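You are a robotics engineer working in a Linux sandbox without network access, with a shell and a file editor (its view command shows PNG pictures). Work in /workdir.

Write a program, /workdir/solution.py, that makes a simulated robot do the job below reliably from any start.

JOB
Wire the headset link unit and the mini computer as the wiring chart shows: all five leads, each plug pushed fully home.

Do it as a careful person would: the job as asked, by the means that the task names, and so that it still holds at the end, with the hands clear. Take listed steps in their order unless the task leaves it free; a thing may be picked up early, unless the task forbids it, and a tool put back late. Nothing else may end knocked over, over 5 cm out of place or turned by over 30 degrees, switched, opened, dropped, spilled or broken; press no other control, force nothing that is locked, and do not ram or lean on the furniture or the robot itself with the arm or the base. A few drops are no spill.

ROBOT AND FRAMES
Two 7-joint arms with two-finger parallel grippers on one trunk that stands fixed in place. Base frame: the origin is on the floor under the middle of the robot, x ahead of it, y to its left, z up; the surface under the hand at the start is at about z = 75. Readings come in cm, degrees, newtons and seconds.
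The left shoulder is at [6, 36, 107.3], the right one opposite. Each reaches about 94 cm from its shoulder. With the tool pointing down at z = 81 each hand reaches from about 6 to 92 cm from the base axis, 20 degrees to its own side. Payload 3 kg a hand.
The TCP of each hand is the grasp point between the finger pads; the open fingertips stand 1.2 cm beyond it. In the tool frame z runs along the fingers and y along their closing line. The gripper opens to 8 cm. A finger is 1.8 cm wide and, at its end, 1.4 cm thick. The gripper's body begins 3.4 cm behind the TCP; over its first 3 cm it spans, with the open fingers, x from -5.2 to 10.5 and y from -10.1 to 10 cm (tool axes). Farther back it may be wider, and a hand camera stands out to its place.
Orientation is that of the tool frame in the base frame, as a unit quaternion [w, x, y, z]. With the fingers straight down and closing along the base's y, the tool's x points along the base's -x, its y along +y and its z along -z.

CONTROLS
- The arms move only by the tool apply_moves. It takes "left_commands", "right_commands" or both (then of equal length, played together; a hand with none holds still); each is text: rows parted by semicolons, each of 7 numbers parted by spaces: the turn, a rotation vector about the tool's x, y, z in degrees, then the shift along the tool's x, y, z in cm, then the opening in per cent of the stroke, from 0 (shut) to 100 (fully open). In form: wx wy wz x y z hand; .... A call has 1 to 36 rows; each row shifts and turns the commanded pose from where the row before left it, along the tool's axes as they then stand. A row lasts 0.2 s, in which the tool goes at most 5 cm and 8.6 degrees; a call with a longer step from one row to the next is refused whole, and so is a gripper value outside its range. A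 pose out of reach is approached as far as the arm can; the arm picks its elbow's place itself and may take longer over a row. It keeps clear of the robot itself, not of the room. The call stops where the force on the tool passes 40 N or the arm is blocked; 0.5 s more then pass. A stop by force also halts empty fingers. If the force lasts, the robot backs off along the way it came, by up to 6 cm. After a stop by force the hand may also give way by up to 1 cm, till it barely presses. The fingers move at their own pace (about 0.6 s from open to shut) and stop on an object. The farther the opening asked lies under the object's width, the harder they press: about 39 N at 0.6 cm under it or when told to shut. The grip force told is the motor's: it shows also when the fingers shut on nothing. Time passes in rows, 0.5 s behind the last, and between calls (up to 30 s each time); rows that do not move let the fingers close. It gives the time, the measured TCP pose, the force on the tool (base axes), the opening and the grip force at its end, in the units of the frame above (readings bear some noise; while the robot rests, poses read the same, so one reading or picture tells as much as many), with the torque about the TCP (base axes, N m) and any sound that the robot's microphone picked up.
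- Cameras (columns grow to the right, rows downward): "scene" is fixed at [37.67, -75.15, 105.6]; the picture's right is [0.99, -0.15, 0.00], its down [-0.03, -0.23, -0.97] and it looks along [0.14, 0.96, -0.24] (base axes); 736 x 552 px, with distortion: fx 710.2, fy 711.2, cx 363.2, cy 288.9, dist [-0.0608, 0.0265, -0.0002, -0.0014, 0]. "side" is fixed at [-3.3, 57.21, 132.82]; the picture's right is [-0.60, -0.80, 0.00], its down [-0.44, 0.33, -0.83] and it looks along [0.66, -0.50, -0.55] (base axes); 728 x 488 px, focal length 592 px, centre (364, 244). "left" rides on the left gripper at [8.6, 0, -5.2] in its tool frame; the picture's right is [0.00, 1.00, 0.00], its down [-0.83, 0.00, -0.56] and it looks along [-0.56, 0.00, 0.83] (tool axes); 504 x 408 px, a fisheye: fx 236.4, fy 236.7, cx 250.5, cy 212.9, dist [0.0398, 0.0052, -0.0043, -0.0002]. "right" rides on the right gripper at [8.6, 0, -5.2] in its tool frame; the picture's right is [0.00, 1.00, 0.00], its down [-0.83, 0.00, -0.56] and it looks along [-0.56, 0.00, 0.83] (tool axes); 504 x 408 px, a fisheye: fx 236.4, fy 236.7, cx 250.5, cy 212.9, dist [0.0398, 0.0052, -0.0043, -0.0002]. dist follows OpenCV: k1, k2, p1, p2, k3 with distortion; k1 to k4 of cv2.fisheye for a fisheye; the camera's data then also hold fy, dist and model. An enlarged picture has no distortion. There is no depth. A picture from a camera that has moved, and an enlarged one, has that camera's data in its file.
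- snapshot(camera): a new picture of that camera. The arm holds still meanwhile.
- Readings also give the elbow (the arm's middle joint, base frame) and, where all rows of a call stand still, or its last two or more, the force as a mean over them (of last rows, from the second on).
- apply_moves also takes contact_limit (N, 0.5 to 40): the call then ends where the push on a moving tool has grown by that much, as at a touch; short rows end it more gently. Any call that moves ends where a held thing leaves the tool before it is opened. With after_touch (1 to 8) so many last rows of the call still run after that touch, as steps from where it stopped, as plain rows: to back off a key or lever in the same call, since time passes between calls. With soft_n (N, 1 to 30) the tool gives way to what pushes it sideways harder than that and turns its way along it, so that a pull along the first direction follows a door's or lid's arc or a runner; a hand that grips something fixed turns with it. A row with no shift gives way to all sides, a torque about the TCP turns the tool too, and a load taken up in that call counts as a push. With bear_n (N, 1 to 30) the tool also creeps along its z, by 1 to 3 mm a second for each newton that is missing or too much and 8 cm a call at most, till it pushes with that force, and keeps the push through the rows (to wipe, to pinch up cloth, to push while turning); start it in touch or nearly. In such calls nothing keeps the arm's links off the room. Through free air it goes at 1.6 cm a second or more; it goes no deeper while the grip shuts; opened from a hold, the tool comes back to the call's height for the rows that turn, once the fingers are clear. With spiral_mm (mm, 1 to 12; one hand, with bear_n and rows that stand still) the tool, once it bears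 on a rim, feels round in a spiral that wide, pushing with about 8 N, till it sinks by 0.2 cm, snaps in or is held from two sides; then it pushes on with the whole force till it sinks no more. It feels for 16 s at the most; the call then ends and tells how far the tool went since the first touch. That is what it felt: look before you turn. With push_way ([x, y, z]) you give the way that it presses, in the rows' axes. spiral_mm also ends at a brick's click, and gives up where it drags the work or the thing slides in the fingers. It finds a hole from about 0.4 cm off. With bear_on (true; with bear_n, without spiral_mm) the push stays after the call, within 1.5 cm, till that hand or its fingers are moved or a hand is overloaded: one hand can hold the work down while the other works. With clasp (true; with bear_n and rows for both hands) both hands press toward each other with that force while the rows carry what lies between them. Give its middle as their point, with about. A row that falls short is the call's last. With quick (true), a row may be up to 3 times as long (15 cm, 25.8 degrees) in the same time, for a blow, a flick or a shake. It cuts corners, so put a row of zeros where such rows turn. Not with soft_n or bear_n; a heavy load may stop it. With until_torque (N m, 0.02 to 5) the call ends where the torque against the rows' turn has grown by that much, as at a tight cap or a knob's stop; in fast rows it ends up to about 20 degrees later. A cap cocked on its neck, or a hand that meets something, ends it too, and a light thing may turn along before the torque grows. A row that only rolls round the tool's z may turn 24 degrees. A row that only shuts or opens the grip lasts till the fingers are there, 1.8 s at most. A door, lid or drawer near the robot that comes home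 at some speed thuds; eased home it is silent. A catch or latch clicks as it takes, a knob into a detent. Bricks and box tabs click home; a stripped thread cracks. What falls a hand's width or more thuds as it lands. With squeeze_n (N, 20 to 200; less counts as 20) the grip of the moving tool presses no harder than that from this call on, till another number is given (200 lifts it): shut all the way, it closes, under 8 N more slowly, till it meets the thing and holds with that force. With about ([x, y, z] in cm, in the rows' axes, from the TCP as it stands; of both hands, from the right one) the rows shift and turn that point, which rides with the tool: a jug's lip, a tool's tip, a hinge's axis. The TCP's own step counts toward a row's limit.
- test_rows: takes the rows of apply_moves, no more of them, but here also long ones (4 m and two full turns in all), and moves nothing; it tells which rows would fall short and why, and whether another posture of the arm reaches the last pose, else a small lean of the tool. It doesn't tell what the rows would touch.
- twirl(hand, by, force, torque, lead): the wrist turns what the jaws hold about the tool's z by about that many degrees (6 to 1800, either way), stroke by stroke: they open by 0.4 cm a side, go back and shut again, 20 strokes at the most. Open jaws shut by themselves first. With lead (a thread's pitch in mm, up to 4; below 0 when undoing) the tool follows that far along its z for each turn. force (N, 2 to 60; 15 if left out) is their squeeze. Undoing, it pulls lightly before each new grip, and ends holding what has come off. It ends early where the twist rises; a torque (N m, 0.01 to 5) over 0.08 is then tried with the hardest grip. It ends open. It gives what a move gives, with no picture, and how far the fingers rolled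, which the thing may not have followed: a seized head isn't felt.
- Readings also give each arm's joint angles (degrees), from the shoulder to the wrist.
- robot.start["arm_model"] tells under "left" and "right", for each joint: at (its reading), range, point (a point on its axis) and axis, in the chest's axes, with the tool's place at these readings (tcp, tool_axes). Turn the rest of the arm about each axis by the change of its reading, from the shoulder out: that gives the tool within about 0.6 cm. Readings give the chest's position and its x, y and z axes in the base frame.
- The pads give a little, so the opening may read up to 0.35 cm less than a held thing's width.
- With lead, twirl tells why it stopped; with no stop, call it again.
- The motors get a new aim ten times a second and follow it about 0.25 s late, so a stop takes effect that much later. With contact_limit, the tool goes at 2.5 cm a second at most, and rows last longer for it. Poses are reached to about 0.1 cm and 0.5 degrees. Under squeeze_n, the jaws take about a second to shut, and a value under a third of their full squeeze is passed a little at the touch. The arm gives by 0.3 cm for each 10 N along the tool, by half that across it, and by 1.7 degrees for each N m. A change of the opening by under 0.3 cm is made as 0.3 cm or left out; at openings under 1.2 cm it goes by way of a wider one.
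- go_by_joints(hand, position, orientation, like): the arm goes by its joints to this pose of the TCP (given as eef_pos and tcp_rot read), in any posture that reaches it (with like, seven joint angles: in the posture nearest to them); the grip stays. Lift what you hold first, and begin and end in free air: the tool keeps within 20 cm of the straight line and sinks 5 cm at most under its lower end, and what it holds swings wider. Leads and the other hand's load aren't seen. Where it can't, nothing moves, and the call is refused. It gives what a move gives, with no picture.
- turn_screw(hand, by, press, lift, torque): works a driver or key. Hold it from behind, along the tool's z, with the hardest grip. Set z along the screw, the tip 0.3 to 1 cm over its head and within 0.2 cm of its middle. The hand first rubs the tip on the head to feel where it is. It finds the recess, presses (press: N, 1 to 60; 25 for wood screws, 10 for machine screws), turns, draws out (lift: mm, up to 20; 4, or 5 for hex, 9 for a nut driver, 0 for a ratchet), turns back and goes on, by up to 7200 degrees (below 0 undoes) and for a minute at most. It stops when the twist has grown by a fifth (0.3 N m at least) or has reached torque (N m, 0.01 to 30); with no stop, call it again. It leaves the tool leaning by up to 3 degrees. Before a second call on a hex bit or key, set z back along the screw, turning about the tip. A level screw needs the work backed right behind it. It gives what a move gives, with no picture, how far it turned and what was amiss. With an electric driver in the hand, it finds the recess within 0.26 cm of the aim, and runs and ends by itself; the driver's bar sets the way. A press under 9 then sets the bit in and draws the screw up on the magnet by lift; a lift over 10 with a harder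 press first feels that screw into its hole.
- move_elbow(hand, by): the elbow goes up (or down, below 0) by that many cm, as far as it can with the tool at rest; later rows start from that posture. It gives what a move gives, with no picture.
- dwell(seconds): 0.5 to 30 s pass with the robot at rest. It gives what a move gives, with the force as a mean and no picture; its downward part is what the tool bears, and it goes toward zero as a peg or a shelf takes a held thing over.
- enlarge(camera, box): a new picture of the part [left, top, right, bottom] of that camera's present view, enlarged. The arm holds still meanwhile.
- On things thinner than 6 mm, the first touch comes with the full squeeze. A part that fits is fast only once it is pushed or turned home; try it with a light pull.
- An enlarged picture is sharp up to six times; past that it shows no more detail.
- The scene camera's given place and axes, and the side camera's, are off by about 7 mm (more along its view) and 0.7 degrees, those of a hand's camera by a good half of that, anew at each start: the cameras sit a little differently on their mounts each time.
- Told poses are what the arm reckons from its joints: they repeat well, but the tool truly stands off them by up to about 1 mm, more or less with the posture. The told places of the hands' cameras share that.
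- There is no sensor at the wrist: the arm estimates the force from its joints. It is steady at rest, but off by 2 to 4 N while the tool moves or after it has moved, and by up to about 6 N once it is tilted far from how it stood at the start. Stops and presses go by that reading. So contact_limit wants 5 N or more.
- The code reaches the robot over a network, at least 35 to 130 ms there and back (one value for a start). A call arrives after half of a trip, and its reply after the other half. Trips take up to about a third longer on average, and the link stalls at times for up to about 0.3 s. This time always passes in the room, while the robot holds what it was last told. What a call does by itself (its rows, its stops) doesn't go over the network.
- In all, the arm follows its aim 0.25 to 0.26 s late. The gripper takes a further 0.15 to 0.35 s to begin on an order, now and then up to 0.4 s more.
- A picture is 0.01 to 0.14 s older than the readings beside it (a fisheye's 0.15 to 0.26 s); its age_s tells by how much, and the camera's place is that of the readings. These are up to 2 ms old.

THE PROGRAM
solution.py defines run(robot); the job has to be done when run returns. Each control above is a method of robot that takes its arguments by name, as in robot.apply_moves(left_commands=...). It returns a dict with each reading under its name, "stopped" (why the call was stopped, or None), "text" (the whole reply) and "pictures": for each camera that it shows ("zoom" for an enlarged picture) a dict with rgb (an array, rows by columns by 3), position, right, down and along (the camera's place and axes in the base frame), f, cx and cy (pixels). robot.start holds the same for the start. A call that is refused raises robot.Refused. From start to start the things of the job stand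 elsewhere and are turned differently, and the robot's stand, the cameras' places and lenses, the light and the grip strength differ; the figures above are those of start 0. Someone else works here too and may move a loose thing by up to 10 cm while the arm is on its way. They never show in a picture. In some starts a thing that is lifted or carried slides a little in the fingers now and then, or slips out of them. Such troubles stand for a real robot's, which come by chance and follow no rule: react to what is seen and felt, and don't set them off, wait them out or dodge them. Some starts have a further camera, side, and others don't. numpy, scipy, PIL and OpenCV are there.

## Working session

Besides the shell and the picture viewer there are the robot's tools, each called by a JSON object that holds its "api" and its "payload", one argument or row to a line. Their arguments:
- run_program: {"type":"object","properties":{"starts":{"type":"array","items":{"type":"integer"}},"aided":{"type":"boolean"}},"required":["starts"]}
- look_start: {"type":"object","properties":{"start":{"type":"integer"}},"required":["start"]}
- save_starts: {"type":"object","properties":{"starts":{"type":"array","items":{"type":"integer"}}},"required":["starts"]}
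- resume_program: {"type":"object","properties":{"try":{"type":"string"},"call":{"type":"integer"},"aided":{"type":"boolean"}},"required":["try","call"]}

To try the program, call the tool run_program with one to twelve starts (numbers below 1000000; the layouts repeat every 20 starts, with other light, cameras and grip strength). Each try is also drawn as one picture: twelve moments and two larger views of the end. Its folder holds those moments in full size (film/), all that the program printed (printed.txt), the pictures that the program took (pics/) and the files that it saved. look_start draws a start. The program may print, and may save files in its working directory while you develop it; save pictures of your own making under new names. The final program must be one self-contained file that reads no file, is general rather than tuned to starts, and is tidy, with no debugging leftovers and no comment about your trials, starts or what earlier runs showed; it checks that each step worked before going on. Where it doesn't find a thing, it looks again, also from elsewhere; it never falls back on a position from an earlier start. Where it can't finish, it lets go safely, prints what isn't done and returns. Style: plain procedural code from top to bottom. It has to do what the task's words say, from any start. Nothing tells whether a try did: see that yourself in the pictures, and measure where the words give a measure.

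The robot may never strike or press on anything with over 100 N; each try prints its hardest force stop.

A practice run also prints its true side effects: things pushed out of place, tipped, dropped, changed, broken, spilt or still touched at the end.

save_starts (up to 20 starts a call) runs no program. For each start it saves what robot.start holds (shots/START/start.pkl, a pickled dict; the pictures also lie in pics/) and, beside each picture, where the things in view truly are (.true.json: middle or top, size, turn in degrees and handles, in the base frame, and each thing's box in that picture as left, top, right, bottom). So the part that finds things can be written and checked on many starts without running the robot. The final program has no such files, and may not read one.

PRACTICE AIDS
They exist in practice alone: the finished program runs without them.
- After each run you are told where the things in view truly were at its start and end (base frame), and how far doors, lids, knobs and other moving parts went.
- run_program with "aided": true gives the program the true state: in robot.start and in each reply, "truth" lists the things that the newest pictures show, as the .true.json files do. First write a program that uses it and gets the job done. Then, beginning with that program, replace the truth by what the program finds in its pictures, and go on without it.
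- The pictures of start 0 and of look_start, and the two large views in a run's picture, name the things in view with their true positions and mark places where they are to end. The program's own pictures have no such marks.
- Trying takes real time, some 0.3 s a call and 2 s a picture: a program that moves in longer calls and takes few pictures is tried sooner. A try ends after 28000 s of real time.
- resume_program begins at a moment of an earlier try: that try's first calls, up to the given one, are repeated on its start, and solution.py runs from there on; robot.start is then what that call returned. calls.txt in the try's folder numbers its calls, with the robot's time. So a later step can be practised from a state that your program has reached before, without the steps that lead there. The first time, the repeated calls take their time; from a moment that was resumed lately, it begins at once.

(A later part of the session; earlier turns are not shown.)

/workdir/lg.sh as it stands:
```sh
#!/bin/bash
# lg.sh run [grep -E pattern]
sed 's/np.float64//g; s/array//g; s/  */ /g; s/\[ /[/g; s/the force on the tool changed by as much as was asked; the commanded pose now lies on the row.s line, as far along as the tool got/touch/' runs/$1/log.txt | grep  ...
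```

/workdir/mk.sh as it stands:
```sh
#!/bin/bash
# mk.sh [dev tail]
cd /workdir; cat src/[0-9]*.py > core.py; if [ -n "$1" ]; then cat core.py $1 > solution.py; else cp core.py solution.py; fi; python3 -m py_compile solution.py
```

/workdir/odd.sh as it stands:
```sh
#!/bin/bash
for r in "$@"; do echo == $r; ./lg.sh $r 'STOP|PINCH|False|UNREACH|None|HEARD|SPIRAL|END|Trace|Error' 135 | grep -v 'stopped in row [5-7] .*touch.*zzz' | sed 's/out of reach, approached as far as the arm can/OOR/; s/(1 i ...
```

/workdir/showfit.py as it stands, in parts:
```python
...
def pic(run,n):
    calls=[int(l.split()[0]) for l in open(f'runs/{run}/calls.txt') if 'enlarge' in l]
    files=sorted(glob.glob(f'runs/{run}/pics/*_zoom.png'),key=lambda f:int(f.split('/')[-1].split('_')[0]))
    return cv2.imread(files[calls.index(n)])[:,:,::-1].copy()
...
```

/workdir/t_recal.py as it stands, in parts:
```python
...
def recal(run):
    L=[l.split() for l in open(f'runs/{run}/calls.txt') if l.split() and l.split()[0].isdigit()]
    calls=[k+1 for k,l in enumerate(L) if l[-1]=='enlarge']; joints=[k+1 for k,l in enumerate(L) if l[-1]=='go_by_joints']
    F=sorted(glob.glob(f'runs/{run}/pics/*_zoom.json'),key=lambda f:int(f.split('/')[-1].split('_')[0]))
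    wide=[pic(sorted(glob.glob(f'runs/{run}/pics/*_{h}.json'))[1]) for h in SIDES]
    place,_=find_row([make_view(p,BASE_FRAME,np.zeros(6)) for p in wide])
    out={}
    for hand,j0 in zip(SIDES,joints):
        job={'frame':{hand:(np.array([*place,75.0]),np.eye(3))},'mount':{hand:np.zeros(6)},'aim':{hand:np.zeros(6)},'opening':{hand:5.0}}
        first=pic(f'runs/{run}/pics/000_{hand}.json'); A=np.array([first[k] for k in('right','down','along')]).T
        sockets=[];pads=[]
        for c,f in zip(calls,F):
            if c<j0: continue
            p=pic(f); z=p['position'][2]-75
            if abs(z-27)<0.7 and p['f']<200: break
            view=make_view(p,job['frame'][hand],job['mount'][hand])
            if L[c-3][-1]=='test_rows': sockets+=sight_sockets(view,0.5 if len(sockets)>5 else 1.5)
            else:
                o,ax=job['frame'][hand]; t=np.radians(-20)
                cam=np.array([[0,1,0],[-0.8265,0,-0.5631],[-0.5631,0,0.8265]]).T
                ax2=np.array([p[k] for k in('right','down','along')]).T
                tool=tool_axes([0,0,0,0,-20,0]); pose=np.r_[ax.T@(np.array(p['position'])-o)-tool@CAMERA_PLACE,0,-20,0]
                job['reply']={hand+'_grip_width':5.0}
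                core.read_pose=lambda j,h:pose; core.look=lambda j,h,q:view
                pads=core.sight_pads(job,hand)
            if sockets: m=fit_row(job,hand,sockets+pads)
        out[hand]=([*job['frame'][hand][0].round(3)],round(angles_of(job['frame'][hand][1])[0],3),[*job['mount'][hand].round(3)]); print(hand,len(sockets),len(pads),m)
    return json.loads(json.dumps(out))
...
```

```bash
cd /workdir && ./lg.sh 039_start5505 'state|plan|DRAG|STOP|plug_in|LAY|SPIRAL' 160; echo; ./lg.sh 040_start5505 . 210 | sed -E 's/stopped in row//; s/\((left|right) hand\)//; s/\(the readings.*measured one//'
```

```text
 299.1 #12 state blue in [] [-4.8 1.9 0.6 -25. -3.1 4.1] [-7.8 -0.1 0.7 -14.2 -1.1 -1.9] todo ['link DATA', 'computer HEADSET']
 299.1 #12 plan link DATA None
 299.1 #13 plan computer HEADSET (([-9. , 0.2, 1.6, -14.2, 18. , 0. ]), (2.3), (0.18), True)
 299.1 #14 DRAG blue behind 3.5 score 4.1 [-11.1 0.7 -11.2] [-5.3 1.3 0. ] from [-7.8 -0.1 -14.2] to [-13.1 1.3 -14.2]
 330.6 #30 state blue in [] [-11.6 -0.6 0.6 -27. -7.8 -2.3] [-5.5 2.1 0.7 -28. -2.9 1.4] todo ['link DATA', 'computer HEADSET']
 330.6 #31 plan link DATA (([-5.9, 2.2, 1.6, -15. , 18. , 0. ]), (3.3), (0.58), True)
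 354.0 #49 plug_in link DATA True
 371.6 #59 state blue in [0.12] [-11.1 -0.9 0.6 -47. -6.2 0.1] todo ['computer HEADSET']
 371.6 #60 plan computer HEADSET (([-11.7, -0.3, 1.6, -47. , 18. , 0. ]), (3.4), (1.07), True)
 396.8 #78 plug_in computer HEADSET True
 413.4 #87 state blue in [0.1 0.15] todo []

 342.8 #6 survey left [-9 43] r2+0 p2+0 b0+1 y0+1
 350.0 #12 survey left [-7.4 21.9 0. ] r0+1 p2+0 b1+1 y0+1
 350.0 #12 state blue in [0.14] [-5. 1.7 1.9 -8.8 -5.2 -16.9] todo ['computer HEADSET', 'link DATA']
 350.0 #13 plan computer HEADSET (([-1.6, 1.4, 4.7, 0. , 12. , 0. ]), (3.4), (0.61), True)
 350.0 #14 DRAG blue behind 7.5 score 2.2 [-11.6 2.1 -2.4] [-2.9 7.5 20. ] from [-5. 1.7 -8.8] to [-8.1 11.4 11.2]
 361.1 #19 take True [-0.01 -0.02 0.05] 0.26 [0.37] -89 -39 136 130 54 33 1
 363.0 #20 STOP left  6 : touch [-11.74 3.51 3.51 1.87 0.34 -0.46] goal [-14.51 9.57 3.23 17.6 0. 0. ] F [3.1 0.11 -0.2 ] -88 -38 134 132 56 32 3
 376.5 #26 posture left -38 -66 50 152 45 85 -17
 382.6 #32 survey left [-7.57 10.68 0. ] p1+0 b1+1 y0+1
 382.6 #32 state blue in [0.03] [-4.6 1.9 1.1 -33.4 0.3 4.6] todo ['computer HEADSET', 'link DATA']
 382.6 #33 plan computer HEADSET (([-2.2, 1.7, 4.8, -1. , 18. , 0. ]), (2.8), (0.79), True)
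 382.6 #34 DRAG blue behind 17.5 score -6.3 [-19.1 8. 36.3] [-0.5 -8. 45. ] from [-4.6 1.9 -33.4] to [-5. 6. 11.6]
 392.8 #39 take True [0.04 0.04 0.02] 0.2 [0.37] -56 -65 112 142 90 57 23
 416.6 #50 survey left [-7.33 10.95 0. ] p1+0 b1+1 y0+1
 416.6 #50 state blue in [0.03] [-5.7 3.8 0.9 -24.8 -12.9 5.2] todo ['computer HEADSET', 'link DATA']
 416.6 #51 plan computer HEADSET (([-1.8, 1.6, 4.8, -0.9, 18.1, 0. ]), (2.8), (0.56), True)
 419.9 #53 near [0. 0.07 0. -3.03 0.3 -0.25] support 0.79
 426.2 #57 take True [-0.01 -0.12 -0.07] 1.71 (1.8, 1.1) -82 -59 122 120 77 32 -9
 430.3 #62 push 0.01:10 0.05:15 0.01:21 0.00:30 F [-14. 3. 2.] -82 -59 122 119 76 32 -8
 447.4 #71 survey left [-7.37 12.76 0. ] p1+0 b1+1 y0+1
 447.4 #71 state blue in [0.05] [-5.7 3.8 0.9 -25.3 -14. 6. ] todo ['link DATA']
 447.4 #72 plan link DATA (([-6.3, 4.1, 1.7, -25.3, 17.3, 0. ]), (3.4), (-2.47), False)
 447.4 #73 DRAG blue behind 14.5 score 0.3 [-18.5 6.2 23.9] [-2.7 1.3 20. ] from [-5.7 3.8 -25.3] to [-8.4 9.6 -5.3]
 457.7 #78 take True [0.02 0.05 0.02] 0.23 [0.37] -66 -49 121 140 80 41 14
 479.0 #89 survey left [-7.5 12.77 0. ] p1+0 b1+1 y0+1
 479.0 #89 state blue in [0.12] [-8.2 5.6 0.8 -23.5 -10. 8.1] todo ['link DATA']
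 479.0 #90 plan link DATA (([-9. , 5.9, 1.6, -23.5, 18. , 0. ]), (3.4), (-2.34), False)
 483.3 #92 near [0.15 -0.02 0. -0.49 0.1 0.03] support 0.83
 489.8 #96 take True [-0.03 -0.03 0.02] 1.71 (1.8, 1.1) -94 -41 142 131 95 14 -58
 493.0 #98 held [-0.02 -0.07 0.28 0.08 -6.74 -0.6 ]
 493.0 #98 socket link DATA [-0.06 0.1 ] width 1.71
 494.6 #100 held [-0.04 0.01 -0. -0.02 -0.16 0.17]
 494.6 #100 socket link DATA [-0.04 0.09] width 1.71
 504.7 #111 push 0.60:1 0.19:2 0.13:7 0.11:10 0.12:14 0.13:19 0.05:26 0.02:33 F [-16. -1. -2.] -94 -44 134 130 93 10 -39
 508.1 #114 held [-0.04 -0. 0. -0.01 -0.16 0.15]
 508.1 #114 socket link DATA [-0.04 0.07] width 1.71
 518.4 #125 push 0.60:1 0.21:5 0.10:8 0.19:14 0.07:18 0.11:23 0.04:29 0.02:36 F [-15. 1. -0.] -95 -44 135 130 94 10 -40
 521.7 #128 held [-0.03 0. -0. -0.01 -0.39 0.04]
 521.7 #128 socket link DATA [-0.04 0.08] width 1.71
 531.4 #138 STOP left  1 : the force on the tool passed its limit at 40 N  [-2.47 12.87 4.95 -0.19 25.0
 532.2 #139 push 0.66:2 0.11:6 0.09:10 0.18:15 0.14:17 0.04:20 0.02:30 -0.04:8 F [-7. 4. 2.] -95 -44 135 130 94 10 -40
 535.2 #141 plug_in link DATA False
 537.7 #142 LAY [-7.3 12.9 2.3 0. 18. 0. ] [-7.2 12.9 2.3 0. 18.1 -0.1]
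 552.4 #151 survey left [-7.48 21.9 0. ] r0+1 p2+0 b1+0 y0+1
 560.1 #157 survey left [-16.48 30.9 0. ] r1+1 p2+0 b1+0 y0+2
 564.6 #159 posture left -38 -65 51 152 45 85 -16
 570.4 #165 survey left [-13.48 27.9 9. ] r1+0 y0+2
 578.9 #171 survey left [1.52 44.9 0. ] r2+0 p2+0 b1+0
 585.9 #177 survey left [-28. 12.9 0. ] p1+0 b1+0 y0+2 g0+2
 585.9 #177 state blue in [0.15] todo []
 594.4 #183 survey left [-7.48 21.9 0. ] p2+0 b1+0 y0+1
 602.0 #189 survey left [-16.48 30.9 0. ] r1+1 p2+0 b0+1 y0+2
 609.5 #195 survey left [-13.48 27.9 9. ] r1+0 y0+2
 618.5 #201 survey left [1.52 44.9 0. ] r2+0 p2+0 b1+1
 618.5 #201 state blue in [0.] [-18.9 3.3 1.4 -56.9 1.9 41.2] todo ['link DATA']
 618.5 #202 plan link DATA (([-19.3, 3.9, 2. , -56.9, 19.9, 0. ]), (3.4), (1.2), True)
 625.0 #204 near [-0. 0.22 0. 4.7 0. 0.11] support 0.62
 631.5 #208 take False [-0.02 0.04 0.02] 0.26 (1.8, 1.1) 25 28 20 155 11 -20 -27
 647.7 #214 posture left -38 -66 50 152 45 85 -17
 653.6 #220 survey left [-7.56 12.28 0. ] p1+0 b1+1 y0+1
 653.6 #220 state blue in [0.08] [-4.1 11.6 1.3 18.3 -16.5 80.5] todo ['link DATA']
 653.6 #221 plan link DATA (([-5. , 11.3, 2. , 18.3, 12.5, 0. ]), (3.4), (-2.95), False)
 653.6 #222 DRAG blue behind 11.5 score 1.1 [-14.2 9.7 15.4] [-4.1 3.7 0. ] from [-4.1 11.6 18.3] to [-8.2 15.2 18.3]
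 665.2 #227 take True [-0.02 0.03 0.04] 0.2 [0.37] -67 -62 114 138 86 53 -2
 686.1 #238 survey left [-7.48 20.57 0. ] p2+0 b1+1 y0+1
 686.1 #238 state blue in [0.12] [-4.9 10.1 0.7 1. -2.8 3.2] todo ['link DATA']
 686.1 #239 plan link DATA (([-5.3, 9.8, 1.6, -12. , 18. , 0. ]), (3.5), (-2.37), False)
 686.1 #240 DRAG blue behind 9.5 score -0.6 [-13.8 9.6 8.4] [-4.1 6.9 20. ] from [-4.9 10.1 1. ] to [-9.7 20. 21. ]
 697.5 #245 take True [0.02 0.02 0. ] 0.26 [0.37] -69 -59 116 137 84 51 -9
 719.2 #256 survey left [-7.54 19.08 0. ] p2+0 b1+1 y0+1
 719.2 #256 state blue in [0.1] [-6. 8.3 0.7 -20.2 -3.4 4.3] todo ['link DATA']
 719.2 #257 plan link DATA (([-6.4, 8.4, 1.6, -20.2, 18. , 0. ]), (3.4), (-1.58), False)
 719.2 #258 DRAG blue behind 9.5 score -0.1 [-14.7 10.4 12.4] [-7.9 -1.4 0. ] from [-6. 8.3 -20.2] to [-13.9 6.9 -20.2]
 731.0 #263 take True [-0.01 -0.11 0.02] 0.2 [0.37] -70 -55 117 139 83 48 -6
 754.1 #274 survey left [-7.52 17.3 0. ] p1+1 b1+1 y0+1
 754.1 #274 state blue in [0.1] [-8.9 8.5 0.7 -16.2 -3.2 3.1] todo ['link DATA']
 754.1 #275 plan link DATA (([-9. , 8.6, 1.3, -42.2, 0. , 0. ]), (4.6), (0.3), False)
 758.8 #277 near [0.11 -0.1 -0. 1.36 -0.01 -0.29] support 0.83
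 766.0 #281 take True [-0.06 -0.07 0.02] 1.71 (1.8, 1.1) -89 -46 129 130 66 37 -53
 770.4 #283 held [-0.28 -0.01 0.22 -0.21 -3.43 0.8 ]
 770.4 #283 socket link DATA [-0.06 0.1 ] width 1.71
 779.0 #292 push 0.61:3 0.14:8 0.15:10 0.25:11 0.27:11* 0.01:20 F [-10. 1. 2.] -93 -51 121 125 68 44 -18
 779.0 #292 plug_in link DATA True
 796.4 #302 survey left [-7.52 21.9 0. ] r0+1 p2+0 b2+0 y0+1
 796.4 #302 state blue in [0.14 0.11] todo []
 799.9 #304 inspect link DATA [0.04 -0.1 ]
 801.9 #306 inspect computer HEADSET [-0.05 -0.3 ]
 805.5 #307 END real 496
```

```bash
cd /workdir && cat > t_calls.py <<'E'
import sys,glob,numpy as np,cv2
# t_calls.py run offset call...   zoom pictures by the log's call numbers
run,off=sys.argv[1],int(sys.argv[2])
L=[l.split() for l in open(f'runs/{run}/calls.txt')]
F=sorted(glob.glob(f'runs/{run}/pics/*_zoom.png'),key=lambda f:int(f.split('/')[-1].split('_')[0]))
calls=[int(l[0]) for l in L if l[-1]=='enlarge'][-len(F):]
ims=[]
for c in map(int,sys.argv[3:]):
    im=cv2.resize(np.clip(cv2.imread(F[calls.index(c+off)])[::-1,::-1]*1.5,0,255).astype(np.uint8),(400,400),interpolation=cv2.INTER_AREA)
    cv2.putText(im,str(c),(3,15),0,0.55,(0,255,255),2); ims.append(im)
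while len(ims)%4: ims.append(ims[0]*0)
cv2.imwrite('v/a.png',np.vstack([np.hstack(ims[k:k+4]) for k in range(0,len(ims),4)]))
E
python3 t_calls.py 040_start5505 255 30 87 92 98 128 149 151 218
```

```text
(no output)
```

View /workdir/v/a.png

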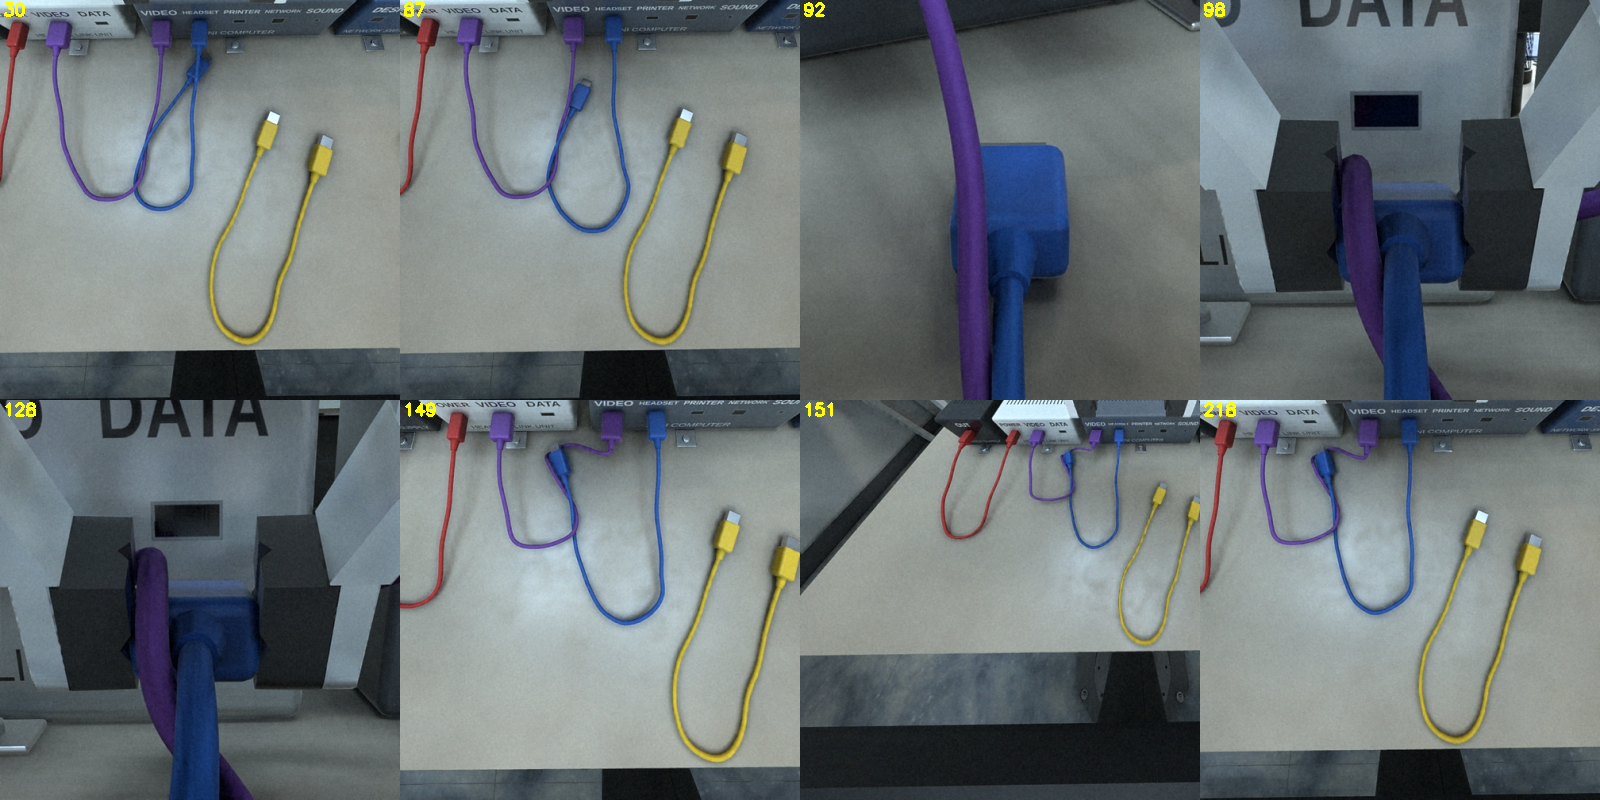

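```bash
cd /workdir && ./mk.sh && cp -r src src_041 && cp solution.py sol_final4.py && awk 'length>120' solution.py; diff sol_final3.py solution.py; python3 -m pyflakes solution.py 2>&1 | head
```

```text
674c674
<            if other != lead and in_lane(lead, pose)]
---
>            if other != lead and in_lane(WIRING[lead], pose)]
878,880c878,880
< def in_lane(lead, plug):
<     """Whether a plug lies close before one of a lead's sockets, where that lead's cable will shut the fingers out."""
<     return plug[0] > -9.5 and any(abs(plug[1] - socket_place(socket)[1]) < 2 for socket in WIRING[lead])
---
> def in_lane(sockets, plug):
>     """Whether a plug lies close before one of the sockets, where a cable from that socket shuts the fingers out."""
>     return plug[0] > -9.5 and any(abs(plug[1] - socket_place(socket)[1]) < 2 for socket in sockets)
1111,1112c1111,1120
< def choose_drag(job, hand, scene, lead, stuck):
<     """The best drag within reach, or None: of another plug out of a lead's lanes, else of its own if they are stuck."""
---
> def plugs_to_shift(scene, lead, pairs, grasp):
>     """Two groups of (lead, plug, loops to keep off) that should be dragged before a grasp is used.
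> 
>     First come other leads' plugs in this lead's lanes. Then come its own, if there is no clean grasp or if one of
>     them would be left lying under its mate's cable.
>     """
>     clean = grasp and grasp["clean"]
>     leaves_first = grasp["seen"] if clean and not scene["sitting"][lead] else None
>     crossed = [plug for plug, socket in pairs
>                if plug is not leaves_first and in_lane(set(WIRING[lead]) - {socket}, plug)]
1114,1119c1122,1135
<               if other != lead and scene["loose"][lead] and in_lane(lead, plug)]
<     own = [(lead, plug, []) for plug in scene["loose"][lead] if stuck]
<     drags = [drag for task in strays or own for drag in untried(job, plan_drags(scene, *task))]
<     for drag in sorted(drags, key=lambda drag: -drag["score"])[:60:4]:
<         if in_reach(job, hand, [backed_off(drag["pose"], 15), drag["pose"], drag["goal"], backed_off(drag["goal"], 7)]):
<             return drag
---
>               if other != lead and scene["loose"][lead] and in_lane(WIRING[lead], plug)]
>     own = [(lead, plug, []) for plug in scene["loose"][lead]
>            if not clean or any(np.linalg.norm(plug[:2] - other[:2]) < 5 for other in crossed)]
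>     return strays, own
> 
> 
> def choose_drag(job, hand, scene, groups):
>     """The best drag within reach for the first group of plugs that has one, or None."""
>     for group in groups:
>         drags = [drag for task in group for drag in untried(job, plan_drags(scene, *task))]
>         for drag in sorted(drags, key=lambda drag: -drag["score"])[:60:4]:
>             way = [backed_off(drag["pose"], 15), drag["pose"], drag["goal"], backed_off(drag["goal"], 7)]
>             if in_reach(job, hand, way):
>                 return drag
1171c1187
<         drag = drags < 3 and choose_drag(job, hand, scene, lead, stuck=not (grasp and grasp["clean"]))
---
>         drag = drags < 3 and choose_drag(job, hand, scene, plugs_to_shift(scene, lead, pairs, grasp))
python3.13: No module named pyflakes
```

{"api": "run_program", "payload": {
  "starts": [6010,6111,6212,6313,6414,6515,6616,6717,6818,6919]
}}

```text
start 6010: the program ran to its end; ended at 564 s after 429 calls; force stops 0; side effects: none; picture: runs/041_start6010/film.png
truly, at the start (base frame, cm): red lead middle [39.4, 39.8, 75.3]; red plug middle [50.7, 39.6, 75.6], turned -107.0 degrees; red plug middle [48.8, 33.7, 75.6], turned -107.0 degrees; purple lead middle [44.9, 18.2, 75.3]; purple plug middle [54.7, 23.8, 75.6], turned -76.0 degrees; purple plug middle [56.1, 17.7, 75.6], turned -74.0 degrees; blue lead middle [38.5, 12.1, 75.4]; blue plug middle [49.8, 10.9, 75.6], turned -112.0 degrees; blue plug middle [47.0, 5.0, 75.5], turned -114.0 degrees; yellow lead middle [45.5, 0.3, 75.3]; yellow plug middle [56.9, -1.1, 75.7], turned -113.0 degrees; yellow plug middle [54.5, -6.8, 75.7], turned -113.0 degrees; green lead middle [30.6, -16.0, 75.1]; green plug middle [41.1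, -11.5, 75.6], turned -82.0 degrees; green plug middle [41.9, -17.6, 75.6], turned -82.0 degrees; wiring chart middle [83.9, 7.6, 92.8], turned -80.0 degrees
truly, at the end (base frame, cm): red lead middle [49.4, 32.0, 77.2]; red plug middle [60.0, 36.5, 79.2], turned -90.0 degrees; red plug middle [60.0, 27.6, 79.2], turned -90.0 degrees; purple lead middle [49.5, 17.4, 77.3]; purple plug middle [59.9, 23.0, 79.2], turned -90.0 degrees; purple plug middle [59.9, 11.5, 79.2], turned -90.0 degrees; blue lead middle [49.6, 12.6, 77.2]; blue plug middle [59.9, 18.4, 79.2], turned -90.0 degrees; blue plug middle [59.9, 7.1, 79.2], turned -90.0 degrees; yellow lead middle [49.6, -7.2, 77.1]; yellow plug middle [60.1, -1.7, 79.2], turned -90.0 degrees; yellow plug middle [60.1, -13.0, 79.2], turned -90.0 degrees; green lead middle [50.4, -15.9, 77.5]; green plug middle [60.2, -6.1, 79.2], turned -90.0 degrees; green plug middle [60.2, -25.8, 79.2], turned -90.0 degrees; sorter panel middle [56.0, -42.6, 81.1], turned 0.0 degrees
All five leads are plugged home.

start 6111: the program ran to its end; ended at 531 s after 406 calls; force stops 0; side effects: none; picture: runs/041_start6111/film.png
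truly, at the start (base frame, cm): red lead middle [44.8, 22.4, 75.3]; red plug middle [55.3, 26.5, 75.6], turned -84.0 degrees; red plug middle [55.9, 20.3, 75.6], turned -84.0 degrees; purple lead middle [40.2, 6.1, 75.3]; purple plug middle [50.1, 11.3, 75.6], turned -78.0 degrees; purple plug middle [51.3, 5.2, 75.6], turned -78.0 degrees; blue lead middle [48.1, -4.8, 75.3]; blue plug middle [58.7, -1.1, 75.5], turned -87.0 degrees; blue plug middle [59.0, -7.3, 75.5], turned -87.0 degrees; yellow lead middle [45.3, -19.2, 75.3]; yellow plug middle [55.0, -13.2, 75.7], turned -74.0 degrees; yellow plug middle [56.7, -19.2, 75.7], turned -74.0 degrees; green lead middle [44.7, -31.1, 75.3]; green plug middle [54.2, -24.8, 75.6], turned -72.0 degrees; green plug middle [56.1, -30.7, 75.6], turned -72.0 degrees; wiring chart middle [86.4, 4.3, 92.8], turned -93.0 degrees
truly, at the end (base frame, cm): red lead middle [54.4, 22.0, 77.2]; red plug middle [65.0, 26.5, 79.2], turned -90.0 degrees; red plug middle [65.0, 17.6, 79.2], turned -90.0 degrees; purple lead middle [54.6, 7.3, 77.2]; purple plug middle [64.9, 13.0, 79.2], turned -90.0 degrees; purple plug middle [64.9, 1.5, 79.2], turned -90.0 degrees; blue lead middle [54.5, 2.8, 77.4]; blue plug middle [64.9, 8.4, 79.2], turned -90.0 degrees; blue plug middle [64.9, -2.9, 79.2], turned -90.0 degrees; yellow lead middle [54.6, -17.3, 77.1]; yellow plug middle [65.1, -11.7, 79.2], turned -90.0 degrees; yellow plug middle [65.1, -23.0, 79.2], turned -90.0 degrees; green lead middle [55.4, -25.9, 77.5]; green plug middle [65.2, -16.1, 79.2], turned -90.0 degrees; green plug middle [65.2, -35.8, 79.2], turned -90.0 degrees; sorter panel middle [61.0, -52.7, 81.1], turned 0.0 degrees
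All five leads are plugged home.

start 6212: the program ran to its end; ended at 671 s after 480 calls; force stops 0; side effects: none; picture: runs/041_start6212/film.png
truly, at the start (base frame, cm): red lead middle [41.6, 39.3, 75.3]; red plug middle [52.5, 42.2, 75.6], turned -91.0 degrees; red plug middle [52.4, 36.0, 75.6], turned -91.0 degrees; purple lead middle [37.5, 16.4, 75.2]; purple plug middle [44.7, 25.0, 75.6], turned -56.0 degrees; purple plug middle [48.1, 19.8, 75.6], turned -56.0 degrees; blue lead middle [50.0, 17.5, 75.4]; blue plug middle [61.0, 18.0, 75.5], turned -102.0 degrees; blue plug middle [59.7, 11.9, 75.5], turned -102.0 degrees; yellow lead middle [42.6, -3.7, 75.3]; yellow plug middle [50.5, 4.6, 75.7], turned -59.0 degrees; yellow plug middle [53.6, -0.7, 75.7], turned -59.0 degrees; green lead middle [40.5, -15.6, 75.3]; green plug middle [51.8, -13.4, 75.6], turned -95.0 degrees; green plug middle [51.2, -19.6, 75.6], turned -95.0 degrees; sorter panel middle [61.0, -37.7, 81.1], turned 0.0 degrees
truly, at the end (base frame, cm): red lead middle [54.4, 37.0, 77.2]; red plug middle [65.0, 41.5, 79.2], turned -90.0 degrees; red plug middle [65.0, 32.6, 79.2], turned -90.0 degrees; purple lead middle [54.9, 23.4, 77.2]; purple plug middle [64.9, 28.0, 79.2], turned -90.0 degrees; purple plug middle [64.9, 16.5, 79.2], turned -90.0 degrees; blue lead middle [54.7, 18.0, 77.1]; blue plug middle [64.9, 23.4, 79.2], turned -90.0 degrees; blue plug middle [64.9, 12.1, 79.2], turned -90.0 degrees; yellow lead middle [54.6, -2.4, 77.1]; yellow plug middle [65.1, 3.3, 79.2], turned -90.0 degrees; yellow plug middle [65.1, -8.0, 79.2], turned -90.0 degrees; green lead middle [55.3, -10.9, 77.5]; green plug middle [65.2, -1.1,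 79.2], turned -90.0 degrees; green plug middle [65.2, -20.8, 79.2], turned -90.0 degrees; sorter panel middle [61.0, -37.7, 81.1], turned 0.0 degrees
All five leads are plugged home.

start 6313: the program ran to its end; ended at 592 s after 432 calls; force stops 0; side effects: none; picture: runs/041_start6313/film.png
truly, at the start (base frame, cm): red lead middle [41.5, 39.7, 75.2]; red plug middle [52.4, 36.9, 75.6], turned -120.0 degrees; red plug middle [49.2, 31.5, 75.6], turned -120.0 degrees; purple lead middle [44.8, 15.6, 75.2]; purple plug middle [55.3, 19.7, 75.6], turned -85.0 degrees; purple plug middle [55.7, 13.6, 75.6], turned -88.0 degrees; blue lead middle [52.0, 15.0, 75.5]; blue plug middle [64.0, 15.1, 75.5], turned -103.0 degrees; blue plug middle [60.8, 9.2, 75.5], turned -102.0 degrees; yellow lead middle [51.4, 4.3, 75.3]; yellow plug middle [62.7, 2.8, 75.7], turned -113.0 degrees; yellow plug middle [60.2, -2.9, 75.7], turned -113.0 degrees; green lead middle [42.8, -15.5, 75.2]; green plug middle [53.1, -10.4, 75.6], turned -79.0 degrees; green plug middle [54.3, -16.5, 75.6], turned -79.0 degrees; sorter panel middle [66.0, -37.6, 81.1], turned 0.0 degrees
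truly, at the end (base frame, cm): red lead middle [59.4, 37.2, 77.3]; red plug middle [69.9, 41.5, 79.2], turned -90.0 degrees; red plug middle [69.9, 32.6, 79.2], turned -90.0 degrees; purple lead middle [59.5, 22.2, 77.3]; purple plug middle [69.9, 28.0, 79.2], turned -90.0 degrees; purple plug middle [69.9, 16.5, 79.2], turned -90.0 degrees; blue lead middle [59.5, 17.8, 77.2]; blue plug middle [69.9, 23.4, 79.2], turned -90.0 degrees; blue plug middle [69.9, 12.1, 79.2], turned -91.0 degrees; yellow lead middle [59.6, -2.3, 77.1]; yellow plug middle [70.1, 3.3, 79.2], turned -90.0 degrees; yellow plug middle [70.2, -8.0, 79.2], turned -90.0 degrees; green lead middle [60.4, -10.8, 77.5]; green plug middle [70.2, -1.1, 79.2], turned -90.0 degrees; green plug middle [70.2, -20.8, 79.2], turned -90.0 degrees; sorter panel middle [66.0, -37.6, 81.1], turned 0.0 degrees
All five leads are plugged home.

start 6414: the program ran to its end; ended at 554 s after 402 calls; force stops 0; side effects: none; picture: runs/041_start6414/film.png
truly, at the start (base frame, cm): red lead middle [40.1, 28.7, 75.3]; red plug middle [51.3, 28.7, 75.6], turned -106.0 degrees; red plug middle [49.6, 22.8, 75.6], turned -106.0 degrees; purple lead middle [35.7, 2.4, 75.3]; purple plug middle [43.1, 10.8, 75.6], turned -58.0 degrees; purple plug middle [46.4, 5.6, 75.6], turned -58.0 degrees; blue lead middle [44.0, -3.4, 75.3]; blue plug middle [55.2, -2.1, 75.5], turned -100.0 degrees; blue plug middle [54.1, -8.2, 75.5], turned -100.0 degrees; yellow lead middle [34.3, -9.5, 75.3]; yellow plug middle [45.7, -9.1, 75.7], turned -104.0 degrees; yellow plug middle [44.2, -15.1, 75.7], turned -104.0 degrees; green lead middle [36.4, -35.3, 75.3]; green plug middle [43.8, -26.6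, 75.6], turned -56.0 degrees; green plug middle [47.3, -31.7, 75.6], turned -56.0 degrees; sorter panel middle [56.0, -52.7, 81.1], turned 0.0 degrees
truly, at the end (base frame, cm): red lead middle [49.4, 22.0, 77.3]; red plug middle [60.0, 26.5, 79.3], turned -90.0 degrees; red plug middle [60.0, 17.6, 79.2], turned -90.0 degrees; purple lead middle [49.5, 7.2, 77.2]; purple plug middle [59.9, 12.9, 79.2], turned -89.0 degrees; purple plug middle [59.9, 1.5, 79.1], turned -90.0 degrees; blue lead middle [49.5, 2.7, 77.4]; blue plug middle [59.9, 8.4, 79.2], turned -90.0 degrees; blue plug middle [59.9, -2.9, 79.2], turned -89.0 degrees; yellow lead middle [49.5, -17.4, 77.1]; yellow plug middle [60.1, -11.7, 79.2], turned -90.0 degrees; yellow plug middle [60.1, -23.0, 79.2], turned -90.0 degrees; green lead middle [50.4, -25.9, 77.5]; green plug middle [60.2, -16.1, 79.2], turned -90.0 degrees; green plug middle [60.2, -35.8, 79.2], turned -90.0 degrees; sorter panel middle [56.0, -52.7, 81.1], turned 0.0 degrees
All five leads are plugged home.

start 6515: the program ran to its end; ended at 554 s after 423 calls; force stops 0; side effects: none; picture: runs/041_start6515/film.png
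truly, at the start (base frame, cm): red lead middle [38.1, 19.6, 75.3]; red plug middle [45.2, 28.3, 75.6], turned -56.0 degrees; red plug middle [48.7, 23.2, 75.6], turned -55.0 degrees; purple lead middle [33.9, 13.8, 75.4]; purple plug middle [45.1, 15.4, 75.6], turned -99.0 degrees; purple plug middle [44.0, 9.3, 75.6], turned -94.0 degrees; blue lead middle [39.6, -6.9, 75.3]; blue plug middle [49.0, -0.8, 75.5], turned -73.0 degrees; blue plug middle [50.8, -6.8, 75.5], turned -74.0 degrees; yellow lead middle [30.3, -13.5, 75.6]; yellow plug middle [38.4, -5.8, 75.7], turned -63.0 degrees; yellow plug middle [41.6, -11.0, 75.7], turned -65.0 degrees; green lead middle [27.9, -18.8, 75.2]; green plug middle [39.3, -21.5, 75.6], turned -118.0 degrees; green plug middle [35.8, -26.8, 75.6], turned -119.0 degrees; wiring chart middle [76.8, 2.6, 92.8], turned -92.0 degrees
truly, at the end (base frame, cm): red lead middle [44.4, 27.1, 77.3]; red plug middle [55.0, 31.5, 79.2], turned -90.0 degrees; red plug middle [55.0, 22.6, 79.2], turned -90.0 degrees; purple lead middle [44.6, 12.2, 77.2]; purple plug middle [54.9, 18.0, 79.2], turned -90.0 degrees; purple plug middle [54.9, 6.5, 79.2], turned -90.0 degrees; blue lead middle [44.6, 7.3, 77.3]; blue plug middle [54.9, 13.4, 79.2], turned -90.0 degrees; blue plug middle [54.9, 2.1, 79.2], turned -90.0 degrees; yellow lead middle [44.6, -12.6, 77.1]; yellow plug middle [55.1, -6.7, 79.2], turned -90.0 degrees; yellow plug middle [55.1, -18.0, 79.2], turned -90.0 degrees; green lead middle [45.4, -20.9, 77.5]; green plug middle [55.2, -11.1, 79.2], turned -90.0 degrees; green plug middle [55.2, -30.8, 79.2], turned -90.0 degrees; sorter panel middle [51.0, -47.7, 81.1], turned 0.0 degrees
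All five leads are plugged home.

start 6616: the program ran to its end; ended at 555 s after 422 calls; force stops 0; side effects: none; picture: runs/041_start6616/film.png
truly, at the start (base frame, cm): red lead middle [39.2, 26.2, 75.3]; red plug middle [49.8, 22.6, 75.6], turned -125.0 degrees; red plug middle [46.3, 17.5, 75.6], turned -125.0 degrees; purple lead middle [43.8, 14.0, 75.3]; purple plug middle [54.6, 10.9, 75.6], turned -122.0 degrees; purple plug middle [51.2, 5.6, 75.6], turned -123.0 degrees; blue lead middle [47.6, 1.9, 75.2]; blue plug middle [59.1, 3.8, 75.5], turned -110.0 degrees; blue plug middle [57.0, -2.1, 75.5], turned -110.0 degrees; yellow lead middle [52.3, -11.8, 75.3]; yellow plug middle [63.0, -15.7, 75.7], turned -125.0 degrees; yellow plug middle [59.4, -20.7, 75.7], turned -125.0 degrees; green lead middle [42.0, -37.1, 75.3]; green plug middle [49.2, -28.3, 75.6], turned -55.0 degrees; green plug middle [52.8, -33.3, 75.6], turned -55.0 degrees; wiring chart middle [87.9, 0.1, 92.8], turned -83.0 degrees
truly, at the end (base frame, cm): red lead middle [54.4, 22.2, 77.2]; red plug middle [65.0, 26.5, 79.2], turned -90.0 degrees; red plug middle [65.0, 17.6, 79.2], turned -90.0 degrees; purple lead middle [54.5, 7.2, 77.2]; purple plug middle [64.9, 13.0, 79.2], turned -90.0 degrees; purple plug middle [64.9, 1.5, 79.2], turned -90.0 degrees; blue lead middle [55.0, 1.0, 77.2]; blue plug middle [64.9, 8.4, 79.2], turned -90.0 degrees; blue plug middle [64.9, -2.9, 79.2], turned -90.0 degrees; yellow lead middle [54.6, -17.3, 77.1]; yellow plug middle [65.1, -11.7, 79.2], turned -90.0 degrees; yellow plug middle [65.2, -23.0, 79.2], turned -90.0 degrees; green lead middle [55.4, -25.8, 77.5]; green plug middle [65.2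, -16.1, 79.2], turned -90.0 degrees; green plug middle [65.2, -35.8, 79.2], turned -90.0 degrees; sorter panel middle [61.0, -52.6, 81.1], turned 0.0 degrees
All five leads are plugged home.

start 6717: the program ran to its end; ended at 517 s after 402 calls; force stops 0; side effects: none; picture: runs/041_start6717/film.png
truly, at the start (base frame, cm): red lead middle [42.2, 30.3, 75.3]; red plug middle [53.4, 30.8, 75.6], turned -103.0 degrees; red plug middle [52.0, 24.8, 75.6], turned -103.0 degrees; purple lead middle [32.7, 20.8, 75.2]; purple plug middle [43.8, 19.6, 75.6], turned -112.0 degrees; purple plug middle [41.5, 13.8, 75.6], turned -112.0 degrees; blue lead middle [38.1, 4.2, 75.3]; blue plug middle [48.9, 7.2, 75.5], turned -91.0 degrees; blue plug middle [48.9, 1.0, 75.5], turned -91.0 degrees; yellow lead middle [40.2, -9.3, 75.3]; yellow plug middle [51.6, -9.3, 75.7], turned -106.0 degrees; yellow plug middle [50.0, -15.2, 75.7], turned -106.0 degrees; green lead middle [44.7, -22.8, 75.3]; green plug middle [56.1, -23.3, 75.6], turned -108.0 degrees; green plug middle [54.2, -29.2, 75.6], turned -108.0 degrees; wiring chart middle [81.0, 4.5, 92.8], turned -93.0 degrees
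truly, at the end (base frame, cm): red lead middle [49.4, 27.0, 77.2]; red plug middle [60.0, 31.5, 79.2], turned -90.0 degrees; red plug middle [60.0, 22.6, 79.2], turned -90.0 degrees; purple lead middle [49.5, 12.2, 77.3]; purple plug middle [59.9, 18.0, 79.2], turned -90.0 degrees; purple plug middle [59.9, 6.5, 79.2], turned -90.0 degrees; blue lead middle [49.6, 7.8, 77.2]; blue plug middle [59.9, 13.4, 79.2], turned -90.0 degrees; blue plug middle [59.9, 2.1, 79.2], turned -90.0 degrees; yellow lead middle [49.5, -12.3, 77.2]; yellow plug middle [60.1, -6.7, 79.2], turned -90.0 degrees; yellow plug middle [60.1, -18.0, 79.2], turned -90.0 degrees; green lead middle [50.4, -20.9, 77.5]; green plug middle [60.2, -11.1, 79.2], turned -90.0 degrees; green plug middle [60.2, -30.8, 79.2], turned -90.0 degrees; sorter panel middle [56.0, -47.7, 81.1], turned 0.0 degrees
All five leads are plugged home.

start 6818: the program ran to its end; ended at 546 s after 406 calls; force stops 0; side effects: none; picture: runs/041_start6818/film.png
truly, at the start (base frame, cm): red lead middle [36.9, 34.3, 75.3]; red plug middle [48.1, 33.4, 75.6], turned -111.0 degrees; red plug middle [46.0, 27.6, 75.6], turned -111.0 degrees; purple lead middle [27.5, 12.4, 75.2]; purple plug middle [36.1, 19.5, 75.6], turned -67.0 degrees; purple plug middle [38.6, 13.8, 75.6], turned -67.0 degrees; blue lead middle [34.9, -0.6, 75.3]; blue plug middle [44.9, 4.6, 75.5], turned -79.0 degrees; blue plug middle [46.1, -1.5, 75.5], turned -79.0 degrees; yellow lead middle [35.4, -12.5, 75.3]; yellow plug middle [44.2, -7.7, 75.7], turned -61.0 degrees; yellow plug middle [47.3, -13.1, 75.7], turned -61.0 degrees; green lead middle [26.6, -17.4, 75.2]; green plug middle [38.0, -18.5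, 75.6], turned -111.0 degrees; green plug middle [35.8, -24.3, 75.6], turned -111.0 degrees; wiring chart middle [78.5, 3.2, 92.8], turned -89.0 degrees
truly, at the end (base frame, cm): red lead middle [44.4, 27.0, 77.2]; red plug middle [55.0, 31.5, 79.2], turned -90.0 degrees; red plug middle [55.0, 22.6, 79.2], turned -90.0 degrees; purple lead middle [44.5, 12.2, 77.3]; purple plug middle [54.9, 18.0, 79.2], turned -90.0 degrees; purple plug middle [54.9, 6.5, 79.2], turned -90.0 degrees; blue lead middle [44.6, 7.8, 77.2]; blue plug middle [54.9, 13.4, 79.2], turned -90.0 degrees; blue plug middle [54.9, 2.1, 79.2], turned -90.0 degrees; yellow lead middle [45.0, -10.1, 77.1]; yellow plug middle [55.2, -6.7, 79.2], turned -90.0 degrees; yellow plug middle [55.2, -18.0, 79.2], turned -90.0 degrees; green lead middle [45.4, -20.8, 77.3]; green plug middle [55.2, -11.1, 79.2], turned -90.0 degrees; green plug middle [55.2, -30.8, 79.2], turned -90.0 degrees; sorter panel middle [51.0, -47.6, 81.1], turned 0.0 degrees
All five leads are plugged home.

start 6919: the program ran to its end; ended at 584 s after 435 calls; force stops 0; side effects: none; picture: runs/041_start6919/film.png
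truly, at the start (base frame, cm): red lead middle [41.7, 17.6, 75.3]; red plug middle [48.1, 26.4, 75.6], turned -52.0 degrees; red plug middle [52.6, 21.7, 75.7], turned -60.0 degrees; purple lead middle [43.5, 14.9, 75.5]; purple plug middle [54.6, 13.3, 75.6], turned -115.0 degrees; purple plug middle [52.0, 7.6, 75.6], turned -114.0 degrees; blue lead middle [50.3, -5.1, 75.3]; blue plug middle [58.8, 0.3, 75.5], turned -57.0 degrees; blue plug middle [62.1, -4.9, 75.5], turned -57.0 degrees; yellow lead middle [35.7, -14.3, 75.1]; yellow plug middle [45.9, -9.3, 75.7], turned -80.0 degrees; yellow plug middle [47.0, -15.4, 75.7], turned -80.0 degrees; green lead middle [46.8, -36.1, 75.3]; green plug middle [55.1, -28.1, 75.6], turned -62.0 degrees; green plug middle [58.0, -33.6, 75.6], turned -62.0 degrees; wiring chart middle [86.0, 0.9, 92.8], turned -93.0 degrees
truly, at the end (base frame, cm): red lead middle [55.1, 19.3, 77.4]; red plug middle [65.0, 26.5, 79.2], turned -89.0 degrees; red plug middle [65.0, 17.6, 79.2], turned -89.0 degrees; purple lead middle [54.8, 8.8, 77.2]; purple plug middle [64.9, 13.0, 79.2], turned -90.0 degrees; purple plug middle [64.9, 1.5, 79.2], turned -90.0 degrees; blue lead middle [54.9, 4.9, 77.5]; blue plug middle [64.9, 8.4, 79.2], turned -90.0 degrees; blue plug middle [64.9, -2.9, 79.2], turned -90.0 degrees; yellow lead middle [54.6, -17.3, 77.1]; yellow plug middle [65.1, -11.7, 79.2], turned -90.0 degrees; yellow plug middle [65.2, -23.0, 79.2], turned -90.0 degrees; green lead middle [55.4, -25.9, 77.5]; green plug middle [65.2, -16.1, 79.2], turned -90.0 degrees; green plug middle [65.2, -35.8, 79.2], turned -90.0 degrees; sorter panel middle [61.0, -52.6, 81.1], turned 0.0 degrees
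All five leads are plugged home.
```

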